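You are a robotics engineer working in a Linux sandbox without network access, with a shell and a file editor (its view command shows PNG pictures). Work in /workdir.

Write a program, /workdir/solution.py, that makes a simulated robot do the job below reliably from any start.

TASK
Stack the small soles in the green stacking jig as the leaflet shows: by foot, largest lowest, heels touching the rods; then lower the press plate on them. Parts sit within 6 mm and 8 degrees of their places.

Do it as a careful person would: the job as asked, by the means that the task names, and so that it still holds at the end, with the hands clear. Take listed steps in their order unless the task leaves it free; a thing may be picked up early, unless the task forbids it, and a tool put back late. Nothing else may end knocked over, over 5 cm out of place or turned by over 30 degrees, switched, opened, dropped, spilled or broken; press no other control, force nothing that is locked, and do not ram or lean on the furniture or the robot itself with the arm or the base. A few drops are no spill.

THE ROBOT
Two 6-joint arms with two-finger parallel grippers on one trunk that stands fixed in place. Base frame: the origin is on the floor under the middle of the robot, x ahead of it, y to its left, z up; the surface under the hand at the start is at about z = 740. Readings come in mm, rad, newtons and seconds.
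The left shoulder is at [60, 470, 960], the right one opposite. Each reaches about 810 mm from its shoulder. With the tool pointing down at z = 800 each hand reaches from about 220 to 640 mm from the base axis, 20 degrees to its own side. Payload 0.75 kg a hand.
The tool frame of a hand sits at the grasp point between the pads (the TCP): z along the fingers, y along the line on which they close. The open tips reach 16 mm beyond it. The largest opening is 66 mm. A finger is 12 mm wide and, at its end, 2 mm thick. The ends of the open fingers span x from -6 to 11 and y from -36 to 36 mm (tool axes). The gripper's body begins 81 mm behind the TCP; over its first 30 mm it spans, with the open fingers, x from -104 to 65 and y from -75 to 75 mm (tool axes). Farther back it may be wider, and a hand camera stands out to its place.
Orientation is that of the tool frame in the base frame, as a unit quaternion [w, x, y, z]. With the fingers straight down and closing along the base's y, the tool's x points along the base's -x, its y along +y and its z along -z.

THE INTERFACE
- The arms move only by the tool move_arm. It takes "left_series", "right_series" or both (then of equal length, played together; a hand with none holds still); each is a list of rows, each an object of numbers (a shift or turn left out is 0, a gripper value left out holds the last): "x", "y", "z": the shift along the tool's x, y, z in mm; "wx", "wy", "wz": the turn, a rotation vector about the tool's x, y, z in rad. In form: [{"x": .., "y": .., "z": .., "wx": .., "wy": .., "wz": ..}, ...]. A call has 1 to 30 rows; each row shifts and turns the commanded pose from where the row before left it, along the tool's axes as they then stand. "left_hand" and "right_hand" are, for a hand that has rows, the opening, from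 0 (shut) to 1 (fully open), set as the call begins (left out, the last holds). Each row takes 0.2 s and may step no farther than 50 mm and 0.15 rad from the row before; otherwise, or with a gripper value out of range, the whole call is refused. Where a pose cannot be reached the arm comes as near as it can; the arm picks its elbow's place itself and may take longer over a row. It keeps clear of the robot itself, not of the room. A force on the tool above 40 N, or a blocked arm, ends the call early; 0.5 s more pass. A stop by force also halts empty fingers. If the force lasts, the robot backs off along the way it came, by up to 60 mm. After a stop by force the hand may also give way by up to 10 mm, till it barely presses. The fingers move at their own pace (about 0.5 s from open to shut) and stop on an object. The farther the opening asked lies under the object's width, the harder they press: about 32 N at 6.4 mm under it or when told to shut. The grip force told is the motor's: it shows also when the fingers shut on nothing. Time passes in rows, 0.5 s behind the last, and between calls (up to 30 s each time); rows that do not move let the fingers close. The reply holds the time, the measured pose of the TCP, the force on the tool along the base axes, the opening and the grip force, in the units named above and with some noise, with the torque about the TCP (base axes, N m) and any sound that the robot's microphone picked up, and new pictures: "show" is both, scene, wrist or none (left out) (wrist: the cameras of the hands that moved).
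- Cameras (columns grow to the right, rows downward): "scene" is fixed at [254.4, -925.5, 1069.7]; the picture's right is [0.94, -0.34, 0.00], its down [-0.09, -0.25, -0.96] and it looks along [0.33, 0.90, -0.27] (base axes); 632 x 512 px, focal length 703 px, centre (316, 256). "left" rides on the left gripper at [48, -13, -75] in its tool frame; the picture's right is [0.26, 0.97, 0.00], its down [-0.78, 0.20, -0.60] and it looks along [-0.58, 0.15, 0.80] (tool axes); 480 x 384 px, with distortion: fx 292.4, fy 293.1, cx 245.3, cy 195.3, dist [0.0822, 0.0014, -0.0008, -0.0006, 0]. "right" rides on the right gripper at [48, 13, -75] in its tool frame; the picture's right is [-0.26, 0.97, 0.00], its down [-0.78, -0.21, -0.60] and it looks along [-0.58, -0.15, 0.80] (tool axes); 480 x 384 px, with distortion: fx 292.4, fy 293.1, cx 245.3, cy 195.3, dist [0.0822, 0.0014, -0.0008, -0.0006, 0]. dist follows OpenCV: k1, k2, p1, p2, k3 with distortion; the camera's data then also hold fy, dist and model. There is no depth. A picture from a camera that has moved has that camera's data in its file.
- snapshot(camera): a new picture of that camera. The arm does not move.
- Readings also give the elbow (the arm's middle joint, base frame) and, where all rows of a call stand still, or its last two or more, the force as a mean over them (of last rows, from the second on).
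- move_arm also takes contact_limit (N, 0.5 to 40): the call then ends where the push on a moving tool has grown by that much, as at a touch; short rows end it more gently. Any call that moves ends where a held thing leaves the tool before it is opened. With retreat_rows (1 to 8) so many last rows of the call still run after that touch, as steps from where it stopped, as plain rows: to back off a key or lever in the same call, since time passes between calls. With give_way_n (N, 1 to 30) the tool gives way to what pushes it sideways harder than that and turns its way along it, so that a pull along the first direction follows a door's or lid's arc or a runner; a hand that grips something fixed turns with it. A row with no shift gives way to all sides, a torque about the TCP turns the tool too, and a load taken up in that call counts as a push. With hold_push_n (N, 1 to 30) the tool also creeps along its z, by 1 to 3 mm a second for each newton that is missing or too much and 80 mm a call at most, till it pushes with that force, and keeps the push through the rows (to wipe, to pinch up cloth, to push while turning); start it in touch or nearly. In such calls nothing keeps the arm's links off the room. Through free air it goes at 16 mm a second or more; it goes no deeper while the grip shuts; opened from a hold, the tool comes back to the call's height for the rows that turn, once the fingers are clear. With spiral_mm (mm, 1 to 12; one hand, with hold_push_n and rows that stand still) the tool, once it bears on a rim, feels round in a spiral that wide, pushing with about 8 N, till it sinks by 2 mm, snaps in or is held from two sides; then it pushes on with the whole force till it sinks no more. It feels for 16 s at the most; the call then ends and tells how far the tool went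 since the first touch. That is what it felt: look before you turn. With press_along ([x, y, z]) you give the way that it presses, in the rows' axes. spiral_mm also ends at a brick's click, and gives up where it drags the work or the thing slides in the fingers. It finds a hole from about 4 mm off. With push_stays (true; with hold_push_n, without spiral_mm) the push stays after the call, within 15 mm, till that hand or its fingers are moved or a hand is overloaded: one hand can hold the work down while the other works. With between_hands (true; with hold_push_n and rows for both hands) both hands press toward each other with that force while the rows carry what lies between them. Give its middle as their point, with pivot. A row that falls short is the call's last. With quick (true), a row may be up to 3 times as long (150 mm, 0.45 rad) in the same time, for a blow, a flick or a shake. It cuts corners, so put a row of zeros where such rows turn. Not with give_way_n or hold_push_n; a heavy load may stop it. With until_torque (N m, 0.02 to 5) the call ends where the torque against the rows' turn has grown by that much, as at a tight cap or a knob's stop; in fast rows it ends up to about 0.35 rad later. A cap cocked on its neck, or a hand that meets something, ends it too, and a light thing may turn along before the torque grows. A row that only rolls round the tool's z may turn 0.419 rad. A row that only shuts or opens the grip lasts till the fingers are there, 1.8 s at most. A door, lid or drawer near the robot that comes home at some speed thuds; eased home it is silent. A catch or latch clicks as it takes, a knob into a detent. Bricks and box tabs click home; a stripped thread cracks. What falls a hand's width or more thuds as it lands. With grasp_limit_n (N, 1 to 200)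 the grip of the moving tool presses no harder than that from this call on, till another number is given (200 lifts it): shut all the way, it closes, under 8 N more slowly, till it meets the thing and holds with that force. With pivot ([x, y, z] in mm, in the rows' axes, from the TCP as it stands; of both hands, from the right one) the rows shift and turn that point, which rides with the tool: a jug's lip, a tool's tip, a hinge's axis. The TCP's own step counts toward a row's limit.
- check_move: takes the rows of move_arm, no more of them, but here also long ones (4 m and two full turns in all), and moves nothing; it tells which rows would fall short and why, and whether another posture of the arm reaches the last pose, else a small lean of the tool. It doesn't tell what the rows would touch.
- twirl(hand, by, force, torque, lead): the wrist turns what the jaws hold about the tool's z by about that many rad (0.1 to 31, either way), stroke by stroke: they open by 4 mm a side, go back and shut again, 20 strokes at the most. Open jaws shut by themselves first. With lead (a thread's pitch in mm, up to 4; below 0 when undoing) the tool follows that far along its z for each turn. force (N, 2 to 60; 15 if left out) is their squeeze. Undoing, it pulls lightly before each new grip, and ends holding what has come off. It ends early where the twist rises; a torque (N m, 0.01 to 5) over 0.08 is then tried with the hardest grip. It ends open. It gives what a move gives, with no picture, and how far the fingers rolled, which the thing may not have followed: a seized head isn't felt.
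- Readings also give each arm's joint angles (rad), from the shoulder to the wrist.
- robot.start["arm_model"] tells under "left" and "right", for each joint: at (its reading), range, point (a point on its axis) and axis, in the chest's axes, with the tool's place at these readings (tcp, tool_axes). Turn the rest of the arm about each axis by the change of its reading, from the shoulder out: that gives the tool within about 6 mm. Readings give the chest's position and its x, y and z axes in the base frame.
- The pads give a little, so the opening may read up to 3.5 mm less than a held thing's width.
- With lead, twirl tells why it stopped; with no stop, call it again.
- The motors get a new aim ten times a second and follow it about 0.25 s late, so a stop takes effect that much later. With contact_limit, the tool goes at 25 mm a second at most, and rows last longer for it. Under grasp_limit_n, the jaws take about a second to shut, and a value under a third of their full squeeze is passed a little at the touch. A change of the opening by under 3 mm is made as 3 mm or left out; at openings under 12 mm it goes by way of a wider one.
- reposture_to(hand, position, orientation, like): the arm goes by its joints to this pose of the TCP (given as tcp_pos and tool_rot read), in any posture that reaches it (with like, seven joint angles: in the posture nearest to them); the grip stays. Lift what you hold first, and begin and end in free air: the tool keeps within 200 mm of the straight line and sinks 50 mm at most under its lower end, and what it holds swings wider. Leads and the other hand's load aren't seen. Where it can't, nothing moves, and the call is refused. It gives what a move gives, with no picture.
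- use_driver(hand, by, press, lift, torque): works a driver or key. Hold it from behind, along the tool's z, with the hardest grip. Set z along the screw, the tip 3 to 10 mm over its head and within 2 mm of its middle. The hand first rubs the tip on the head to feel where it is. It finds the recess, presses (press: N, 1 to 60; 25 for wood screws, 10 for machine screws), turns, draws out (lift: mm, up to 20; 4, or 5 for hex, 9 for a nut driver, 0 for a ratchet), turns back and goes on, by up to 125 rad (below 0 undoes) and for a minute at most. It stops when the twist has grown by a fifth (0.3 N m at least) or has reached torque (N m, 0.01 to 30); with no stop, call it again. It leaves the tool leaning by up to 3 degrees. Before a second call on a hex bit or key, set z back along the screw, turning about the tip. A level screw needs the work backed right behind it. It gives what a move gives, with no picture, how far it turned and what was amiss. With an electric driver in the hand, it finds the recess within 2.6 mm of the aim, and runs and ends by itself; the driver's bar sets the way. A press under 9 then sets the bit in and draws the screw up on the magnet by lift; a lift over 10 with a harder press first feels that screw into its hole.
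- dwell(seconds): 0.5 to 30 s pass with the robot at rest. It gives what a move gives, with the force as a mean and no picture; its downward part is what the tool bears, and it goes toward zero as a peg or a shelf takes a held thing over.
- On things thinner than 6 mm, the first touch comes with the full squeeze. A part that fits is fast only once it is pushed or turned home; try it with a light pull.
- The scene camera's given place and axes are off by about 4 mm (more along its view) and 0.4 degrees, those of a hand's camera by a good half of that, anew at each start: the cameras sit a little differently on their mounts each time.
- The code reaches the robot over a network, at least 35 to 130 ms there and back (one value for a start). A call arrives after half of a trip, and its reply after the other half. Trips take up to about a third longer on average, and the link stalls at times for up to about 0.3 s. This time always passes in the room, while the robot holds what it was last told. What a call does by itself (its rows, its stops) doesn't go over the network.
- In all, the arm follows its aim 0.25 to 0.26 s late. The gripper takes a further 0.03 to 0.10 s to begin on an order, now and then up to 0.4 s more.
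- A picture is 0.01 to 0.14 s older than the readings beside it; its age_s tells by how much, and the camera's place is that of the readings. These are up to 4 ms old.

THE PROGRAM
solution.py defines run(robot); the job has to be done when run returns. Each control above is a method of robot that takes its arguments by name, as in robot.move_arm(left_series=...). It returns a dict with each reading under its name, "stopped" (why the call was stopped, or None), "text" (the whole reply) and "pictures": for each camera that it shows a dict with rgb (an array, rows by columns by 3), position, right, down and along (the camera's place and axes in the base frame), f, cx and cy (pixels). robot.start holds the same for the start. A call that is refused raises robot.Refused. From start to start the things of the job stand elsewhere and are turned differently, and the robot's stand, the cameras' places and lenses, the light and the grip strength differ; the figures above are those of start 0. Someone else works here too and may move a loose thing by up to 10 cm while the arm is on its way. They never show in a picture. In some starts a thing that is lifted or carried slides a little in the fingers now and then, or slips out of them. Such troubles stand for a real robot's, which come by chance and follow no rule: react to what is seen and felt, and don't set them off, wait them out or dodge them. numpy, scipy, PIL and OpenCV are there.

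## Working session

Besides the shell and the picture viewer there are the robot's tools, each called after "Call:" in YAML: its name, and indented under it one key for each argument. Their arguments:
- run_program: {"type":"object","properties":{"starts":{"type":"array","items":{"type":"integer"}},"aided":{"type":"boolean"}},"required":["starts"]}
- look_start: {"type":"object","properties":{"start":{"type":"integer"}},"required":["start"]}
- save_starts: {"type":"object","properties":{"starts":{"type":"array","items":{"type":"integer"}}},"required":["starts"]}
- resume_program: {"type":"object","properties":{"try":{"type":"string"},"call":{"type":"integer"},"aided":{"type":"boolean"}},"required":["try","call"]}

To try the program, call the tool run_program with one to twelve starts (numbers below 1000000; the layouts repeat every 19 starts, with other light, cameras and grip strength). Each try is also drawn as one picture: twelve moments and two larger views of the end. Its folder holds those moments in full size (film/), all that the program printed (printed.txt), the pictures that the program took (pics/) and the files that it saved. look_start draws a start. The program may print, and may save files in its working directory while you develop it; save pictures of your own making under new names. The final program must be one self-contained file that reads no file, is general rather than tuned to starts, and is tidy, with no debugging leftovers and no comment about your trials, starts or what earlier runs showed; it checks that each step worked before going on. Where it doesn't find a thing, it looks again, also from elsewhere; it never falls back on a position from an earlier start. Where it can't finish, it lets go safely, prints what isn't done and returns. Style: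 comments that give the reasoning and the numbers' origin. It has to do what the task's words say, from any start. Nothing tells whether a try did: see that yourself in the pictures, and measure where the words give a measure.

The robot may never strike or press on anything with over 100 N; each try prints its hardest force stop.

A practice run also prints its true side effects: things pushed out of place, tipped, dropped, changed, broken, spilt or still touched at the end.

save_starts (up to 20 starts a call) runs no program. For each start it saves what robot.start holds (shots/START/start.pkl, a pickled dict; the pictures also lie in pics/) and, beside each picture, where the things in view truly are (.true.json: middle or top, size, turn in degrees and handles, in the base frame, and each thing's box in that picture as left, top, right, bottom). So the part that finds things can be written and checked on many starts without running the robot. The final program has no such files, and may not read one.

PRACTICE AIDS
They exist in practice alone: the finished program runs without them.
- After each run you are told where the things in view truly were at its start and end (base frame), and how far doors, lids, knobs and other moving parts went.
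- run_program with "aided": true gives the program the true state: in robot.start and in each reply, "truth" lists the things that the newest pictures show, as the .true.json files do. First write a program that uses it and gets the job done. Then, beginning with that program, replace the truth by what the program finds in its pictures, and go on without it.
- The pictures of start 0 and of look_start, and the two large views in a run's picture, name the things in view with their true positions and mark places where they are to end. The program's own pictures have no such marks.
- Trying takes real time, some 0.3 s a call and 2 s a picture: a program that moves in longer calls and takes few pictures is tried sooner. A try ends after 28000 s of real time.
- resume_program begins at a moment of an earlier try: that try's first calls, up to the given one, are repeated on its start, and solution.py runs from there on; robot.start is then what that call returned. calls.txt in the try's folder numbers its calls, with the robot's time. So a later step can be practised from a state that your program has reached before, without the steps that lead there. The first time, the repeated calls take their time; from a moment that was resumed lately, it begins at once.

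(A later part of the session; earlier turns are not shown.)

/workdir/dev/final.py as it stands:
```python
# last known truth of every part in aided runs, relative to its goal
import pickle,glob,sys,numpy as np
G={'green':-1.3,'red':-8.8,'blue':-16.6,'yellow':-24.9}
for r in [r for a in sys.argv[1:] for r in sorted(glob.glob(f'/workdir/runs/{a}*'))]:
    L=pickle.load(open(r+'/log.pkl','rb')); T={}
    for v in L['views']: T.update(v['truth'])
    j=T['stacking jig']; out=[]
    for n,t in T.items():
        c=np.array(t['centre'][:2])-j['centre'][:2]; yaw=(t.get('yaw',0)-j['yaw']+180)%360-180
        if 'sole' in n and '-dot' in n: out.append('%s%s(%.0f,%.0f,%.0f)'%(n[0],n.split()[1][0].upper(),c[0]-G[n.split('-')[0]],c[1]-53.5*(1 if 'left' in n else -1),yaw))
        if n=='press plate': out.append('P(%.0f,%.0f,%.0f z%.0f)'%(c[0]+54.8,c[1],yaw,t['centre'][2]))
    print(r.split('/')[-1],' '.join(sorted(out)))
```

Call:
run_program:
  starts: [57,73,60,67,63,62]
  aided: true

```text
start 57: the program ran to its end; ended at 784 s after 450 calls; force stops 0; side effects: none; picture: runs/023_start57/film.png
truly, at the start (base frame, mm): red-dot right sole middle [570.0, 400.0, 758.0], turned 36.0 degrees; yellow-dot left sole middle [578.0, 261.0, 758.0], turned -91.0 degrees; green-dot right sole middle [564.0, 173.0, 758.0], turned -89.0 degrees; blue-dot left sole middle [456.0, 266.0, 758.0], turned -1.0 degrees; green-dot left sole middle [564.0, -233.0, 758.0], turned -90.0 degrees; yellow-dot right sole middle [579.0, -321.0, 758.0], turned -87.0 degrees; red-dot left sole middle [573.0, -428.0, 758.0], turned 89.0 degrees; blue-dot right sole middle [390.0, 212.0, 758.0], turned -178.0 degrees; press plate middle [409.0, -315.0, 773.0], turned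 -92.0 degrees; stacking jig middle [540.0, -30.0, 796.0], turned -90.0 degrees; sole board middle [508.0, 258.0, 744.0], turned -87.0 degrees; press plate board middle [509.0, -318.0, 748.0], turned -92.0 degrees
truly, at the end (base frame, mm): red-dot right sole middle [532.0, -83.0, 782.0], turned -90.0 degrees; yellow-dot left sole middle [515.0, 24.0, 820.0], turned -90.0 degrees; green-dot right sole middle [538.0, -83.0, 763.0], turned -90.0 degrees; blue-dot left sole middle [524.0, 24.0, 801.0], turned -90.0 degrees; green-dot left sole middle [538.0, 22.0, 763.0], turned -92.0 degrees; yellow-dot right sole middle [515.0, -84.0, 820.0], turned -91.0 degrees; red-dot left sole middle [531.0, 23.0, 782.0], turned -91.0 degrees; blue-dot right sole middle [523.0, -84.0, 801.0], turned -90.0 degrees; press plate middle [485.0, -30.0, 847.0], turned -90.0 degrees; press plate board middle [509.0, -318.0, 748.0], turned -92.0 degrees; sole board middle [508.0, 258.0, 744.0], turned -87.0 degrees
The soles are stacked and the press plate lies on them.
calls 450 sim 784 real 456

start 73: the program ran to its end; ended at 805 s after 461 calls; force stops 0; side effects: none; picture: runs/023_start73/film.png
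truly, at the start (base frame, mm): red-dot right sole middle [565.0, 345.0, 758.0], turned -90.0 degrees; yellow-dot left sole middle [572.0, 254.0, 758.0], turned -97.0 degrees; green-dot right sole middle [549.0, 168.0, 758.0], turned -95.0 degrees; blue-dot left sole middle [451.0, 272.0, 758.0], turned -7.0 degrees; green-dot left sole middle [557.0, -225.0, 758.0], turned -90.0 degrees; yellow-dot right sole middle [580.0, -307.0, 758.0], turned -94.0 degrees; red-dot left sole middle [555.0, -403.0, 758.0], turned -95.0 degrees; blue-dot right sole middle [380.0, 225.0, 758.0], turned 176.0 degrees; press plate middle [344.0, -339.0, 766.0], turned 86.0 degrees; press plate board middle [501.0, -311.0, 748.0], turned -92.0 degrees; stacking jig middle [540.0, -30.0, 796.0], turned -90.0 degrees
truly, at the end (base frame, mm): red-dot right sole middle [531.0, -83.0, 782.0], turned -89.0 degrees; yellow-dot left sole middle [514.0, 24.0, 820.0], turned -90.0 degrees; green-dot right sole middle [538.0, -83.0, 763.0], turned -89.0 degrees; blue-dot left sole middle [523.0, 24.0, 801.0], turned -89.0 degrees; green-dot left sole middle [538.0, 22.0, 763.0], turned -91.0 degrees; yellow-dot right sole middle [514.0, -84.0, 820.0], turned -91.0 degrees; red-dot left sole middle [531.0, 24.0, 782.0], turned -90.0 degrees; blue-dot right sole middle [523.0, -84.0, 801.0], turned -90.0 degrees; press plate middle [486.0, -29.0, 847.0], turned -90.0 degrees; press plate board middle [501.0, -311.0, 748.0], turned -92.0 degrees; sole board middle [502.0, 258.0, 744.0], turned -93.0 degrees
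The soles are stacked and the press plate lies on them.
calls 461 sim 805 real 471

start 60: the program ran to its end; ended at 849 s after 454 calls; force stops 0; side effects: none; picture: runs/023_start60/film.png
truly, at the start (base frame, mm): red-dot right sole middle [545.0, 453.0, 758.0], turned -8.0 degrees; yellow-dot left sole middle [570.0, 310.0, 758.0], turned -94.0 degrees; green-dot right sole middle [552.0, 222.0, 758.0], turned -92.0 degrees; blue-dot left sole middle [448.0, 320.0, 758.0], turned -4.0 degrees; green-dot left sole middle [552.0, -184.0, 758.0], turned -89.0 degrees; yellow-dot right sole middle [568.0, -271.0, 758.0], turned -86.0 degrees; red-dot left sole middle [555.0, -362.0, 758.0], turned -94.0 degrees; blue-dot right sole middle [380.0, 270.0, 758.0], turned 179.0 degrees; press plate middle [388.0, -245.0, 773.0], turned -101.0 degrees; press plate board middle [498.0, -270.0, 748.0], turned -91.0 degrees; stacking jig middle [540.0, 20.0, 796.0], turned -90.0 degrees; sole board middle [500.0, 310.0, 744.0], turned -90.0 degrees
truly, at the end (base frame, mm): red-dot right sole middle [532.0, -33.0, 782.0], turned -90.0 degrees; yellow-dot left sole middle [514.0, 74.0, 820.0], turned -90.0 degrees; green-dot right sole middle [539.0, -32.0, 763.0], turned -88.0 degrees; blue-dot left sole middle [523.0, 73.0, 801.0], turned -91.0 degrees; green-dot left sole middle [538.0, 73.0, 763.0], turned -91.0 degrees; yellow-dot right sole middle [514.0, -34.0, 820.0], turned -91.0 degrees; red-dot left sole middle [531.0, 73.0, 782.0], turned -91.0 degrees; blue-dot right sole middle [523.0, -33.0, 801.0], turned -90.0 degrees; press plate middle [484.0, 19.0, 847.0], turned -90.0 degrees; sole board middle [500.0, 310.0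, 744.0], turned -90.0 degrees; press plate board middle [498.0, -270.0, 748.0], turned -91.0 degrees
The soles are stacked and the press plate lies on them.
calls 454 sim 848 real 473

start 67: the program ran to its end; ended at 749 s after 467 calls; force stops 0; side effects: none; picture: runs/023_start67/film.png
truly, at the start (base frame, mm): red-dot right sole middle [559.0, 442.0, 758.0], turned -88.0 degrees; yellow-dot left sole middle [570.0, 351.0, 758.0], turned -95.0 degrees; green-dot right sole middle [551.0, 264.0, 758.0], turned -93.0 degrees; blue-dot left sole middle [448.0, 363.0, 758.0], turned -5.0 degrees; green-dot left sole middle [559.0, -137.0, 758.0], turned -86.0 degrees; yellow-dot right sole middle [580.0, -224.0, 758.0], turned -83.0 degrees; red-dot left sole middle [571.0, -315.0, 758.0], turned -91.0 degrees; blue-dot right sole middle [326.0, 293.0, 754.0], turned -179.0 degrees; press plate middle [362.0, -99.0, 766.0], turned 94.0 degrees; sole board middle [500.0, 352.0, 744.0], turned -91.0 degrees; stacking jig middle [540.0, 70.0, 796.0], turned -90.0 degrees; press plate board middle [510.0, -227.0, 748.0], turned -88.0 degrees
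truly, at the end (base frame, mm): red-dot right sole middle [531.0, 16.0, 782.0], turned -90.0 degrees; yellow-dot left sole middle [515.0, 125.0, 820.0], turned -89.0 degrees; green-dot right sole middle [538.0, 17.0, 763.0], turned -90.0 degrees; blue-dot left sole middle [524.0, 124.0, 801.0], turned -91.0 degrees; green-dot left sole middle [538.0, 124.0, 763.0], turned -90.0 degrees; yellow-dot right sole middle [515.0, 17.0, 820.0], turned -90.0 degrees; red-dot left sole middle [531.0, 124.0, 782.0], turned -89.0 degrees; blue-dot right sole middle [523.0, 18.0, 801.0], turned -88.0 degrees; press plate middle [484.0, 71.0, 847.0], turned -90.0 degrees; sole board middle [500.0, 352.0, 744.0], turned -91.0 degrees; press plate board middle [510.0, -227.0, 748.0], turned -88.0 degrees
the green-dot left sole is no longer where it was
The soles are stacked and the press plate lies on them.
calls 467 sim 749 real 440

start 63: the program ran to its end; ended at 806 s after 452 calls; force stops 0; side effects: none; picture: runs/023_start63/film.png
truly, at the start (base frame, mm): red-dot right sole middle [558.0, 400.0, 758.0], turned -87.0 degrees; yellow-dot left sole middle [570.0, 310.0, 758.0], turned -94.0 degrees; green-dot right sole middle [552.0, 222.0, 758.0], turned -92.0 degrees; blue-dot left sole middle [448.0, 320.0, 758.0], turned -4.0 degrees; green-dot left sole middle [554.0, -169.0, 758.0], turned -87.0 degrees; yellow-dot right sole middle [573.0, -256.0, 758.0], turned -84.0 degrees; red-dot left sole middle [590.0, -367.0, 758.0], turned 124.0 degrees; blue-dot right sole middle [380.0, 270.0, 758.0], turned 179.0 degrees; press plate middle [403.0, -259.0, 773.0], turned -89.0 degrees; press plate board middle [503.0, -257.0, 748.0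], turned -89.0 degrees; stacking jig middle [540.0, 20.0, 796.0], turned -90.0 degrees
truly, at the end (base frame, mm): red-dot right sole middle [531.0, -33.0, 782.0], turned -89.0 degrees; yellow-dot left sole middle [515.0, 74.0, 820.0], turned -90.0 degrees; green-dot right sole middle [539.0, -32.0, 763.0], turned -89.0 degrees; blue-dot left sole middle [524.0, 73.0, 801.0], turned -91.0 degrees; green-dot left sole middle [539.0, 73.0, 763.0], turned -90.0 degrees; yellow-dot right sole middle [514.0, -34.0, 820.0], turned -90.0 degrees; red-dot left sole middle [531.0, 72.0, 782.0], turned -91.0 degrees; blue-dot right sole middle [523.0, -31.0, 801.0], turned -87.0 degrees; press plate middle [485.0, 21.0, 847.0], turned -90.0 degrees; sole board middle [500.0, 310.0, 744.0], turned -90.0 degrees; press plate board middle [503.0, -257.0, 748.0], turned -89.0 degrees
The soles are stacked and the press plate lies on them.
calls 452 sim 806 real 468

start 62: the program ran to its end; ended at 1111 s after 616 calls; force stops 0; side effects: none; picture: runs/023_start62/film.png
truly, at the start (base frame, mm): red-dot right sole middle [563.0, 402.0, 758.0], turned -88.0 degrees; yellow-dot left sole middle [573.0, 311.0, 758.0], turned -95.0 degrees; green-dot right sole middle [553.0, 224.0, 758.0], turned -93.0 degrees; blue-dot left sole middle [452.0, 324.0, 758.0], turned -5.0 degrees; green-dot left sole middle [559.0, -177.0, 758.0], turned -94.0 degrees; yellow-dot right sole middle [568.0, -266.0, 758.0], turned -91.0 degrees; red-dot left sole middle [547.0, -355.0, 758.0], turned -99.0 degrees; blue-dot right sole middle [383.0, 275.0, 758.0], turned 178.0 degrees; press plate middle [388.0, -310.0, 772.0], turned 99.0 degrees; press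 plate board middle [499.0, -259.0, 748.0], turned -96.0 degrees; stacking jig middle [540.0, 20.0, 796.0], turned -90.0 degrees; sole board middle [503.0, 313.0, 744.0], turned -91.0 degrees
truly, at the end (base frame, mm): red-dot right sole middle [531.0, -36.0, 782.0], turned -93.0 degrees; yellow-dot left sole middle [515.0, 74.0, 820.0], turned -90.0 degrees; green-dot right sole middle [539.0, -33.0, 763.0], turned -90.0 degrees; blue-dot left sole middle [524.0, 74.0, 801.0], turned -91.0 degrees; green-dot left sole middle [538.0, 75.0, 763.0], turned -89.0 degrees; yellow-dot right sole middle [514.0, -34.0, 820.0], turned -90.0 degrees; red-dot left sole middle [531.0, 73.0, 782.0], turned -91.0 degrees; blue-dot right sole middle [523.0, -34.0, 801.0], turned -90.0 degrees; press plate middle [486.0, 21.0, 847.0], turned -90.0 degrees; sole board middle [503.0, 313.0, 744.0], turned -91.0 degrees; press plate board middle [499.0, -259.0, 748.0], turned -96.0 degrees
the green-dot right sole cannot be put there as it is held
the green-dot right sole cannot be put there as it is held
the blue-dot right sole is no longer where it was
The soles are stacked and the press plate lies on them.
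calls 616 sim 1111 real 624
```

```bash
cd /workdir && python3 dev/sum.py 023; python3 dev/rolls.py 023 | tail -8; python3 dev/bad.py 2.3 023; python3 dev/final.py 023
```

```text
023_start57 gL:r> gL:lr-9 =(-1,-2,-2°) gR:l> gR:r =(-1,-0,0°) rL:r> rL:lBr-3 =(-1,-1,-1°) rR:l> rR:r =(-0,0,0°) bL:lBr-6 =(-1,-0,0°) bR:l> bR:r =(-1,-0,-0°) yL:lB {374 slide 7 -1 -3 2 0 -7 s0.91} =(-2,-0,0°) yR:r =(-1,-1,-1°) pP:rB =(1,1,0°)
023_start60 gL:r> gL:l =(-1,-1,-0°) gR:l> gR:rr6 =(-1,2,2°) rL:r> rL:l =(-1,-1,-0°) rR:l> rR:rB =(-1,1,0°) bL:lr-3 =(-1,-2,-1°) bR:l> bR:rB =(-1,0,0°) yL:l =(-2,-0,1°) yR:rB =(-2,-0,-1°) pP:rB =(-1,-1,-0°)
023_start62 gL:r> gL:l =(-1,1,1°) gR:l> gR:rr3 gR:r [168 the green-dot right sole cannot be put there as it is held] =(-1,1,1°) gR:r {204 slide 6 0 -3 1 0 6 s1.00} [204 the green-dot right sole cannot be put there as it is held] =(-1,1,1°) gR:rr3 =(-1,-1,-1°) rL:r> rL:l =(-1,-1,-1°) rR:l> rR:rr3 rR:rB =(-1,-3,-3°) bL:lB =(-1,-1,-0°) bR:l> bR:rB [446 the blue-dot right sole is no longer where it was] bR:r> {464 slide 9 -0 3 1 0 2 s1.00} bR:rB =(-1,-0,-0°) yL:l =(-1,-1,-0°) yR:rB =(-2,-0,-0°) pP:rB =(0,1,0°)
023_start63 gL:r> gL:l =(-0,-1,-0°) gR:l> gR:rr6 =(-0,2,1°) rL:r> rL:l =(-0,-2,-0°) rR:l> rR:rB =(-1,1,1°) bL:l =(-0,-1,-0°) bR:l> bR:rB =(-1,3,3°) yL:l =(-1,-1,0°) yR:rB =(-2,0,0°) pP:rB =(-0,2,0°)
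023_start67 gL:r> [53 the green-dot left sole is no longer where it was] gL:r> gL:l =(-1,0,0°) gR:lr-9 =(-1,-0,1°) rL:r> rL:l =(-1,1,1°) rR:l> rR:lBr-3 =(-0,-1,0°) bL:l bL:l =(-0,-0,-0°) bR:lB =(-1,0,2°) yL:l =(-1,1,1°) yR:rBr3 =(-1,-0,0°) pP:rB> pP:lB =(-0,1,-0°)
023_start73 gL:r> gL:lr-9 =(-1,-2,-1°) gR:l> gR:r =(-1,1,1°) rL:r> rL:lB =(-1,-0,-0°) rR:l> rR:r =(-1,1,1°) bL:lBr-3 =(-1,0,0°) bR:l> bR:r =(-1,-0,-0°) yL:lB =(-2,-1,-0°) yR:r =(-2,-0,-1°) pP:rB =(0,2,0°)
-10.5 -4.5 4 letgo [-2.3 -1.2  5.8 -0.1 -8.2 -0.1] final [-1.2 -0.7 -0.6] sd [0.2 0.9 0.9] max [1.5 1.6 1.5]
-4.5 -2 4 letgo [-1.7 -0.9  3.4  0.1 -3.   0.1] final [-0.9 -0.8 -0.3] sd [0.4 0.6 0.6] max [1.2 1.4 1.1]
-2 2 37 letgo [-2.4 -0.   2.   0.  -0.  -0. ] final [-0.9 -0.2 -0. ] sd [0.6 1.  1.1] max [2.1 2.7 3.1]
2 4.5 4 letgo [-2.4  0.   3.1  0.1  3.   0.6] final [0.7 6.1 8.5] sd [1.8 6.6 9.1] max [ 3.7 14.3 21.1]
4.5 20 2 letgo [-1.8  1.9  5.8  0.2  6.2 -0.1] final [-0.7  1.8  1.5] sd [0.6 0.  0.5] max [1.3 1.8 2. ]
foot 1 19 [-2.2  0.1  2.4  0.   0.1 -0.1] [-0.8 -0.4 -0.2] [0.7 0.9 0.8]
foot -1 18 [-2.5 -0.2  1.6  0.  -0.1  0. ] [-1.   0.   0.1] [0.5 1.1 1.2]
023_start62 148 gR right F x-28 lean10/0 let [-3.0, -0.1, 1.1, 0.1, 2.7, 0.5] F [-7.4, -6.8, 2.2] -> 3.7 14.3 21.1 up [ 1.5 -0.7 -0.5]
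023_start62 354 rR right F x-26 lean7/0 let [-2.9, 0.6, 3.6, 0.1, 3.3, -0.5] F [-1.0, -0.3, 0.7] -> 0.6 10.9 13.1 up [-0.1  0.2  2. ]
023_start62 380 rR right F x35 lean30/0 let [-3.4, -0.6, 0.3, -0.1, -0.5, 1.0] F [-5.3, -6.6, 0.7] -> -0.7 -2.5 -3.1 up [2.2 2.2 7.3]
023_start63 354 bR right F x32 lean30/0 let [-3.3, -0.0, -0.0, 0.1, -0.3, 1.2] F [-3.1, -3.4, 0.4] -> -0.7 2.7 3.1 up [-0.1  0.9  1.5]
023_start67 287 bL left F x-23 lean0/0 let [-2.5, -1.5, 2.1, -0.0, -0.0, -0.3] F [-4.2, 4.4, 0.0] -> -0.1 -2.7 -3.1 up [ 1.3  2.3 -2.7]
023_start57 P(-0,0,0 z847) bL(1,0,0) bR(-0,-0,0) gL(-1,-2,-2) gR(-1,0,0) rL(-0,-0,-1) rR(1,0,0) yL(-0,0,0) yR(-0,-0,-1)
023_start60 P(-1,-1,0 z847) bL(-0,-0,-1) bR(-0,0,0) gL(-1,-0,-1) gR(0,2,2) rL(-0,-0,-1) rR(1,0,0) yL(-1,0,0) yR(-1,-0,-1)
023_start62 P(1,1,0 z847) bL(1,0,-1) bR(-0,-0,0) gL(-1,2,1) gR(0,0,0) rL(-0,-0,-1) rR(-0,-2,-3) yL(-0,0,0) yR(-1,-0,0)
023_start63 P(-0,1,0 z847) bL(1,-0,-1) bR(-0,2,3) gL(0,-0,0) gR(0,2,1) rL(-0,-2,-1) rR(-0,0,1) yL(-0,0,0) yR(-1,-0,0)
023_start67 P(-1,1,0 z847) bL(1,0,-1) bR(-0,2,2) gL(-1,0,0) gR(-1,0,0) rL(-0,0,1) rR(-0,-0,0) yL(-0,2,1) yR(-0,0,0)
023_start73 P(1,1,0 z847) bL(-0,0,1) bR(-0,-0,0) gL(-1,-2,-1) gR(-1,0,1) rL(-0,0,0) rR(-0,0,1) yL(-1,0,0) yR(-1,-0,-1)
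```

```bash
cd /workdir; rm -rf src_023; cp -r src src_023; for r in "138 154" "344 360"; do set -- $r; awk -v a=$1 -v b=$2 '$1>=a && $1<=b' runs/023_start62/trace.txt | grep -v "fit_in" | cut -c1-190 | sed 's/-dot right sole/R/'; echo; done
```

```text
138   253    fit regard greenR v40 n42 s0.98 sc38 (-190.1 -16.6 27.1 y75.7 r0.8 p1.4) d(2.2 -0.0 0.9 y0.3 r0.0 p0.3) true(-192 -16 27.5 y76 t1)
141   270       mv r travel [ -9. -54.  50.] miss [-0.3  0.4  3.6] [ 0.2 -0.2 -0.1] F [-4.9, -4.7, 0.9] o 35.0 st595
142   270    fit regard greenR v41 n42 s1.00 sc38 (23.2 -52.3 34.8 y0.2 r5.2 p-2.5) d(0.2 0.0 0.4 y0.1 r0.1 p-0.4) true(21 -53 34.5 y1 t5)
143   272       mv r stack [-37. -54.  44.] miss [-0.3  0.6 -3.4] [-0.   0.   0.1] F [7.5, 6.7, -3.1] o 35.0 st586
144   272       mv r descend [-37. -54.  38.] miss [-1.5 -0.4 -3.3] [-0.2  0.1  0.3] F [2.9, 3.7, -0.2] o 35.0 st586
145   274       mv r descend [-37. -54.  33.] miss [-0.2  0.8  4.9] [ 0.2 -0.1 -0.1] F [-5.5, -4.9, 0.5] o 35.0 st586
146   275       mv r descend [-37. -54.  28.] miss [0.4 1.6 1.9] [ 0.4 -0.2  0. ] F [-5.9, -6.3, 0.2] o 35.0 st586
147   276       mv r descend [-37. -54.  23.] miss [-1.3 -0.5 -1.8] [-0.3  0.3  0.1] F [-7.4, -6.8, 2.2] o 35.0 st585
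148   276    fit regard greenR v42 n41 s1.00 sc37 (-5.7 -54.0 1.0 y0.1 r2.6 p0.7) d(0.5 0.0 0.1 y0.0 r-0.0 p0.2) true(-7 -54 0.5 y0 t2)
148   276 LETGO greenR goal (-3.0 -0.1 1.1 y0.1 r2.7 p0.5)
150   280       mv r let_go [-30. -55.  79.] miss [ 1.5 -0.7 -0.5] [ 0.1  0.3 -0.6] F [-0.5, -0.2, -2.0] o 66.0 st595
151   282       mv r travel [ 27. -83. 136.] miss [ 1.5 -1.5 -0.2] [-0.5 -0.1 -0.3] F [9.3, 5.7, 0.0] o 66.0 st575
152   282    fit search greenR v43 n128 s0.91 sc99 (2.4 -39.2 0.1 y21.1 r-0.0 p0.0) d(0.0 0.0 0.0 y-0.0 r-0.0 p-0.0) true(2 -39 -0.5 y21 t0)
152   282    fit track greenR v43 n127 s0.91 sc105 (2.5 -39.5 0.3 y21.1 r-0.6 p-0.1) d(-0.0 -0.3 0.3 y-0.1 r-0.6 p-0.1) true(2 -39 -0.5 y21 t0)
152   282    fit level greenR v43 n127 s0.91 sc98 (2.4 -39.2 0.1 y21.1 r-0.0 p0.0) d(0.0 0.3 -0.3 y0.1 r0.6 p0.1) true(2 -39 -0.5 y21 t0)
152   282 PLAN greenR right F x-28 lean10/0 roll3 goal
153   287       mv r travel [-26. -51.  83.] miss [-1.2  3.4  3.4] [ 0.5 -0.5  0.3] F [-7.0, -5.5, -0.4] o 66.0 st595

345   655       mv r pick [-197.   -3.   51.] miss [ 1.1 -2.1 -3.5] [-0.3 -0.  -0.4] F [0.6, 1.8, -2.4] o 32.3 st578
346   655    fit regard redR v86 n48 s1.00 sc43 (-189.8 -33.6 25.9 y-76.8 r-0.2 p-0.7) d(1.1 -0.6 0.1 y-1.4 r0.1 p-0.5) true(-190 -33 26.5 y-76 t1)
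347   661       mv r travel [-13. -54.  70.] miss [0.2 0.2 1.3] [0.1 0.1 0. ] F [-6.6, -6.1, -0.4] o 32.3 st594
348   661    fit regard redR v87 n45 s0.96 sc42 (16.3 -51.4 51.4 y0.5 r6.3 p-3.0) d(-0.0 0.3 -0.3 y0.2 r-0.1 p0.3) true(16 -52 52.5 y1 t7)
349   663       mv r stack [-40. -55.  64.] miss [-2.4 -1.2 -1.2] [-0.5  0.2  0.2] F [-1.6, -0.8, -1.7] o 32.3 st591
350   664       mv r descend [-40. -55.  58.] miss [2.4 1.3 1.1] [ 0.4 -0.2 -0.1] F [-5.3, -5.6, 0.7] o 32.3 st590
351   666       mv r descend [-40. -55.  53.] miss [-1.1 -2.6 -7.7] [-0.5  0.5 -0.2] F [3.5, 4.2, -0.7] o 32.3 st590
352   666       mv r descend [-40. -55.  48.] miss [1.5 1.  4.8] [ 0.2 -0.3 -0.2] F [-5.9, -5.4, 0.0] o 32.3 st589
353   668       mv r descend [-40. -55.  44.] miss [-0.8  0.1  0.4] [0.2 0.  0.3] F [-1.0, -0.3, 0.7] o 32.3 st589
354   668    fit regard redR v88 n44 s0.94 sc39 (-12.6 -53.1 22.9 y0.1 r3.1 p-0.3) d(0.1 -0.2 0.4 y-0.2 r0.1 p-0.6) true(-13 -53 23.5 y0 t3)
354   668 LETGO redR goal (-2.9 0.6 3.6 y0.1 r3.3 p-0.5)
356   672       mv r let_go [-33. -55. 104.] miss [-0.1  0.2  2. ] [-0.2  0.2 -0.2] F [0.2, -0.9, -2.2] o 64.4 st596
357   674       mv r travel [ 20. -83. 155.] miss [ 0.8 -2.8 -1. ] [-0.1 -0.3 -0.3] F [8.6, 5.6, 0.0] o 64.4 st574
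358   674    fit search red-dot left sole v89 n87 s0.62 sc45 (-8.1 -43.1 18.8 y13.5 r0.0 p-0.0) d(0.0 0.0 0.0 y0.0 r0.0 p0.0) true(-9 53 18.5 y-1 t0)
358   674    fit search redR v89 n131 s0.94 sc108 (-8.2 -42.6 18.5 y13.1 r-0.0 p-0.0) d(0.0 0.0 0.0 y0.0 r-0.0 p0.0) true(-8 -42 18.5 y13 t0)
358   674    fit track redR v89 n132 s0.94 sc109 (-8.2 -42.8 18.7 y13.0 r-0.3 p-0.1) d(-0.0 -0.2 0.2 y-0.1 r-0.3 p-0.1) true(-8 -42 18.5 y13 t0)
358   674    fit level redR v89 n131 s0.94 sc108 (-8.2 -42.6 18.5 y13.1 r-0.0 p-0.0) d(0.0 0.2 -0.2 y0.1 r0.3 p0.1) true(-8 -42 18.5 y13 t0)
358   674 PLAN redR right F x35 lean30/0 roll0 goal
359   680       mv r travel [ 18. -37. 100.] miss [-3.3  4.4  2.2] [ 0.4 -0.   0.6] F [0.1, 1.7, 1.3] o 64.4 st587
```

```bash
cd /workdir && wc -l src/*.py && cat build.sh
```

```text
  205 src/a_core.py
   55 src/b_jig.py
  291 src/c_things.py
  240 src/d_arm.py
  192 src/e_plan.py
  471 src/f_job.py
 1454 total
#!/bin/sh
# build.sh dev [extra.py] -> with the logging harness (extra.py may define EXPERIMENT(robot)); build.sh -> the plain program
cd /workdir
cat src/[a-z]_*.py > solution.py
[ "$1" = dev ] && cat dev/harness.py $2 >> solution.py
python3 -m py_compile solution.py && wc -l solution.py
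```

```bash
cd /workdir && cat src/a_core.py src/b_jig.py
```

```text
import cv2
import numpy as np
from scipy.interpolate import CubicSpline
from scipy.ndimage import gaussian_filter1d
from scipy.optimize import least_squares

# ---------------------------------------------------------------- poses

DEG = np.pi / 180
X, Y, Z = np.eye(3)


def rot(vector):
    return cv2.Rodrigues(np.asarray(vector, float))[0]


def rotvec(matrix):
    return cv2.Rodrigues(np.ascontiguousarray(matrix[:3, :3]))[0].ravel()


def pose(rotation=np.eye(3), position=(0, 0, 0)):
    result = np.eye(4)
    result[:3, :3], result[:3, 3] = rotation, position
    return result


def inv(p):
    return pose(p[:3, :3].T, -p[:3, :3].T @ p[:3, 3])


def twist(six):
    """Pose from a rotation vector and a shift."""
    return pose(rot(six[:3]), six[3:])


def untwist(p):
    return np.r_[rotvec(p), p[:3, 3]]


def apply(p, points):
    return points @ p[:3, :3].T + p[:3, 3]


def shifted(p, by):
    return pose(p[:3, :3], p[:3, 3] + by)


def flat_pose(x, y, z, yaw):
    return pose(rot(yaw * Z), (x, y, z))


def yaw_of(p):
    return np.arctan2(p[1, 0], p[0, 0])


def tilt_of(p):
    return np.arccos(np.clip(p[2, 2], -1, 1))


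def wrap(angle):
    return (angle + np.pi) % (2 * np.pi) - np.pi


def unit(vectors):
    return vectors / (np.linalg.norm(vectors, axis=-1, keepdims=True) + 1e-9)


def nearest_rotation(matrix):
    u, _, vt = np.linalg.svd(matrix)
    return u @ vt


class Loop:
    """A closed, smooth, anticlockwise curve through knots, sampled evenly."""

    def __init__(self, knots, count):
        knots = np.array(knots + knots[:1], float)
        spline = CubicSpline(np.arange(len(knots)), knots, bc_type="periodic")
        fine = np.linspace(0, len(knots) - 1, 1000)
        length = np.r_[0, np.cumsum(np.linalg.norm(np.diff(spline(fine), axis=0), axis=1))]
        at = np.interp(np.arange(count) * length[-1] / count, length, fine)
        self.points = np.c_[spline(at), np.zeros(count)]
        self.outward = np.cross(unit(np.c_[spline(at, 1), np.zeros(count)]), Z)


# ---------------------------------------------------------------- pictures


class View:
    """One picture with its lens. `pose` is the camera's pose in the jig's frame."""

    def __init__(self, picture):
        self.rgb = np.asarray(picture["rgb"])
        self.image = self.rgb.astype(np.float32)
        self.focal = np.array([picture["f"], picture.get("fy", picture["f"])])
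        self.centre = np.array([picture["cx"], picture["cy"]])
        self.dist = np.array(picture.get("dist", np.zeros(5)), float)
        axes = np.column_stack([picture["right"], picture["down"], picture["along"]])
        self.read = pose(nearest_rotation(axes), picture["position"])
        self.pose = self.read
        self.usable = np.zeros(self.rgb.shape[:2], bool)
        self.usable[3:-3, 3:-3] = True

    def project(self, points):
        local = (points - self.pose[:3, 3]) @ self.pose[:3, :3]
        depth = np.maximum(local[..., 2], 1e-3)
        x, y = np.clip(local[..., 0] / depth, -9, 9), np.clip(local[..., 1] / depth, -9, 9)
        k1, k2, p1, p2, k3 = self.dist
        r = x * x + y * y
        gain = 1 + r * (k1 + r * (k2 + r * k3))
        bent = np.stack([x * gain + 2 * p1 * x * y + p2 * (r + 2 * x * x),
                         y * gain + 2 * p2 * x * y + p1 * (r + 2 * y * y)], -1)
        return bent * self.focal + self.centre

    def on_plane(self, pixels, height):
        """Where the pixels' rays meet the level plane at that height."""
        matrix = np.r_[np.c_[np.diag(self.focal), self.centre], [Z]]
        plain = cv2.undistortPoints(np.reshape(pixels, (-1, 1, 2)).astype(float), matrix, self.dist)[:, 0]
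        rays = np.c_[plain, np.ones(len(plain))] @ self.pose[:3, :3].T
        return self.pose[:3, 3] + rays * ((height - self.pose[2, 3]) / np.minimum(rays[:, 2], -1e-3))[:, None]

    def sample(self, image, pixels):
        pixels = np.clip(pixels, -1e4, 1e4).astype(np.float32)
        return cv2.remap(image, pixels[..., 0], pixels[..., 1], cv2.INTER_LINEAR)

    def sees(self, pixels):
        rows, columns = self.usable.shape
        at = np.clip(np.round(pixels), 0, (columns - 1, rows - 1)).astype(int)
        return self.usable[at[..., 1], at[..., 0]]

    def hide(self, points, margin):
        """Leaves out what a convex thing with these corners covers, and so many pixels more."""
        hull = cv2.convexHull(np.clip(self.project(points), -3e3, 3e3).astype(np.int32))
        hidden = cv2.fillConvexPoly(np.zeros(self.usable.shape, np.uint8), hull, 1)
        self.usable &= cv2.dilate(hidden, np.ones((2 * margin + 1, 2 * margin + 1))) == 0

    def hide_fingers(self, tool, opening):
        """A finger is a wedge: 12 by 2 mm at its tip and 52 by 24 mm from 61 mm up."""
        for side in (1, -1):
            wedge = np.array([[x * (6 + 20 * up), side * (opening / 2 + y * (2 + 22 * up)), 16 - 61 * up]
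                              for up in np.linspace(0, 1, 6) for x in (1, -1) for y in (0, 1)])
            self.hide(apply(tool, wedge), 7)

    def from_above(self, image, corner, size, step):
        """`image` redrawn on the level plane through `corner`; columns run along x, rows along y."""
        x, y = np.meshgrid(np.arange(0, size[0], step), np.arange(0, size[1], step))
        return self.sample(image, self.project(np.stack([x, y, 0 * x], -1) + corner))

    def trace(self, placed, points, outward, width, score):
        """Looks for a model's edge across each of its points that are in view.

        `score` rates colour profiles that run outward in half units. A unit is a pixel, or
        0.8 mm where that is more: close up, the rounding of an edge is wider than the lens's blur.
        Gives the points, the pixels found, the edge's normals per unit, and the scores.
        """
        world, out = apply(placed, points), outward @ placed[:3, :3].T
        pixels = self.project(world)
        along = unit(self.project(world + 0.5 * np.cross(placed[:3, 2], out)) - pixels)
        size = np.maximum(1, 0.8 * self.focal[0] / np.linalg.norm(world - self.pose[:3, 3], axis=1))[:, None]
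        strides = size * np.c_[-along[:, 1], along[:, 0]]
        offsets = np.arange(-width - 3, width + 3.01, 0.5)
        scores = score(self.sample(self.image, pixels[:, None] + offsets[:, None] * strides[:, None]))
        best = np.where(np.abs(offsets) <= width, scores, -np.inf).argmax(1)
        before, top, after = (scores[np.arange(len(best)), best + k] for k in (-1, 0, 1))
        vertex = np.clip((before - after) / (2 * np.minimum(before - 2 * top + after, -1e-6)), -1, 1)
        found = pixels + (offsets[best] + 0.5 * vertex)[:, None] * strides
        seen = self.sees(pixels) & self.sees(found)
        top = np.where((top >= before) & (top >= after), top, 0)
        return points[seen], found[seen], (strides / size ** 2)[seen], top[seen]


class Fit:
    """The pose at which a model's edges lie best on those in some views.

    `match(view, pose, width)` gives model points, the pixels found for them within `width`,
    the edges' normals and weights (0 where nothing was found). `spread` is the prior's sigma
    (3 turns, 3 shifts) in the frame `pivot`, which is the model's own unless given.
    """

    def __init__(self, match, views, start, spread, widths, pivot=None):
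        pivot = start if pivot is None else pivot
        rest = inv(pivot) @ start
        prior = np.diag(1 / np.square(spread))
        nudges = np.diag([1e-4] * 3 + [1e-2] * 3)
        six = np.zeros(6)
        for width in widths:
            found = [match(view, pivot @ twist(six) @ rest, width) for view in views]
            weights = np.concatenate([f[3] for f in found])

            def misses(at):
                placed = pivot @ twist(at) @ rest
                return np.concatenate([((view.project(apply(placed, points)) - pixels) * normals).sum(1)
                                       for view, (points, pixels, normals, _) in zip(views, found)])

            for _ in range(3):
                miss = misses(six)
                slopes = np.column_stack([(misses(six + n) - miss) / n.sum() for n in nudges])
                robust = weights / (1 + (miss / (0.35 * width)) ** 2) ** 2
                self.information = slopes.T @ (robust[:, None] * slopes)
                six -= np.linalg.solve(self.information + prior, slopes.T @ (robust * miss) + prior @ six)
        self.pose = pivot @ twist(six) @ rest
        self.miss = misses(six)
        self.count = int(np.sum((weights > 0) & (np.abs(self.miss) < 1)))
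        self.share = self.count / max(len(weights), 1)
        self.score = np.sum((weights > 0) * np.exp(-(self.miss / 0.4) ** 2))


# ---------------------------------------------------------------- the jig

# The jig's frame: origin in the middle of its top face, x from heels to toes, y to the left.
# Sizes of the jig, the soles and the plate were measured from hand-camera pictures.
JIG_HEIGHT = 754.0            # of the top face above the floor: the 740 mm table and a 14 mm base
TABLE, TABLE_FRONT = -14.0, -245.0   # its top's z and its near edge's x
LEAFLET_FOOT, LEAFLET_HALF = 135, 260   # the leaflet's foot's x and half its width
JIG_HALF = np.array([105.0, 115.0])
STACK_Y = 53.8
ROD_RADIUS, ROD_TOP = 4.0, 98.0
RODS = np.array([[-81.9, y, 0] for y in (72.7, 34.8, -34.8, -72.7)])
# The white line printed round the left stack's place, from the heel on.
PRINTED = Loop([(-87.7, -1.0), (-81.5, -16.6), (-70.8, -24.0), (-58.0, -27.1), (-32.9, -28.3), (-15.4, -28.9),
                (6.9, -32.2), (34.8, -35.2), (59.4, -32.8), (76.8, -26.0), (85.7, -14.9), (87.1, -1.7),
                (83.0, 10.0), (72.9, 22.2), (56.9, 30.8), (33.0, 35.1), (5.5, 33.2), (-12.6, 30.9),
                (-43.4, 28.6), (-60.7, 27.4), (-72.9, 23.6), (-83.1, 15.0)], 120)
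MIRROR = np.array([1.0, -1, 1])
LINE_POINTS = np.r_[PRINTED.points + STACK_Y * Y, (PRINTED.points + STACK_Y * Y) * MIRROR]
LINE_OUTWARD = np.r_[PRINTED.outward, PRINTED.outward * MIRROR]


def whiteness(rgb):
    """Green has little red and blue, so the lesser of the two shows the white print best."""
    return np.minimum(rgb[..., 0], rgb[..., 2])


def match_lines(view, jig, width):
    def ridge(rgb):
        return gaussian_filter1d(whiteness(rgb), 1.8, axis=1) - gaussian_filter1d(whiteness(rgb), 6, axis=1)

    *found, height = view.trace(jig, LINE_POINTS, LINE_OUTWARD, width, ridge)
    return *found, 4.0 * (height > 3)


def spot_jig(view, level, middle, span, yaws):
    """Rough pose of the jig: where the printed lines best cover thin white lines on green."""
    step = 2.0
    white, image = whiteness(view.image), cv2.blur(view.image, (9, 9))
    green = image[..., 1] > 1.2 * np.maximum(image[..., 0], image[..., 2])
    ridge = cv2.GaussianBlur(white, (0, 0), 0.8) - cv2.GaussianBlur(white, (0, 0), 2.5)
    lines = ((ridge > 0.05 * image[..., 1]) & green & view.usable).astype(np.float32)
    corner = np.r_[np.subtract(middle, span) - 130, level]
    plan = view.from_above(cv2.dilate(lines, np.ones((2, 2))), corner, np.multiply(span, 2) + 260, step)
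    plan = cv2.GaussianBlur(plan, (0, 0), 1.5) - cv2.GaussianBlur(plan, (0, 0), 6)
    best = (-np.inf, None)
    for yaw in yaws:
        template = np.zeros((130, 130), np.float32)
        cells = np.round(LINE_POINTS @ rot(yaw * Z).T / step + 65).astype(int)
        template[cells[:, 1], cells[:, 0]] = 1
        _, score, _, cell = cv2.minMaxLoc(cv2.matchTemplate(plan, template, cv2.TM_CCORR))
        if score > best[0]:
            best = (score, flat_pose(*(corner[:2] + step * (np.array(cell) + 65)), level, yaw))
    return best[1]
```

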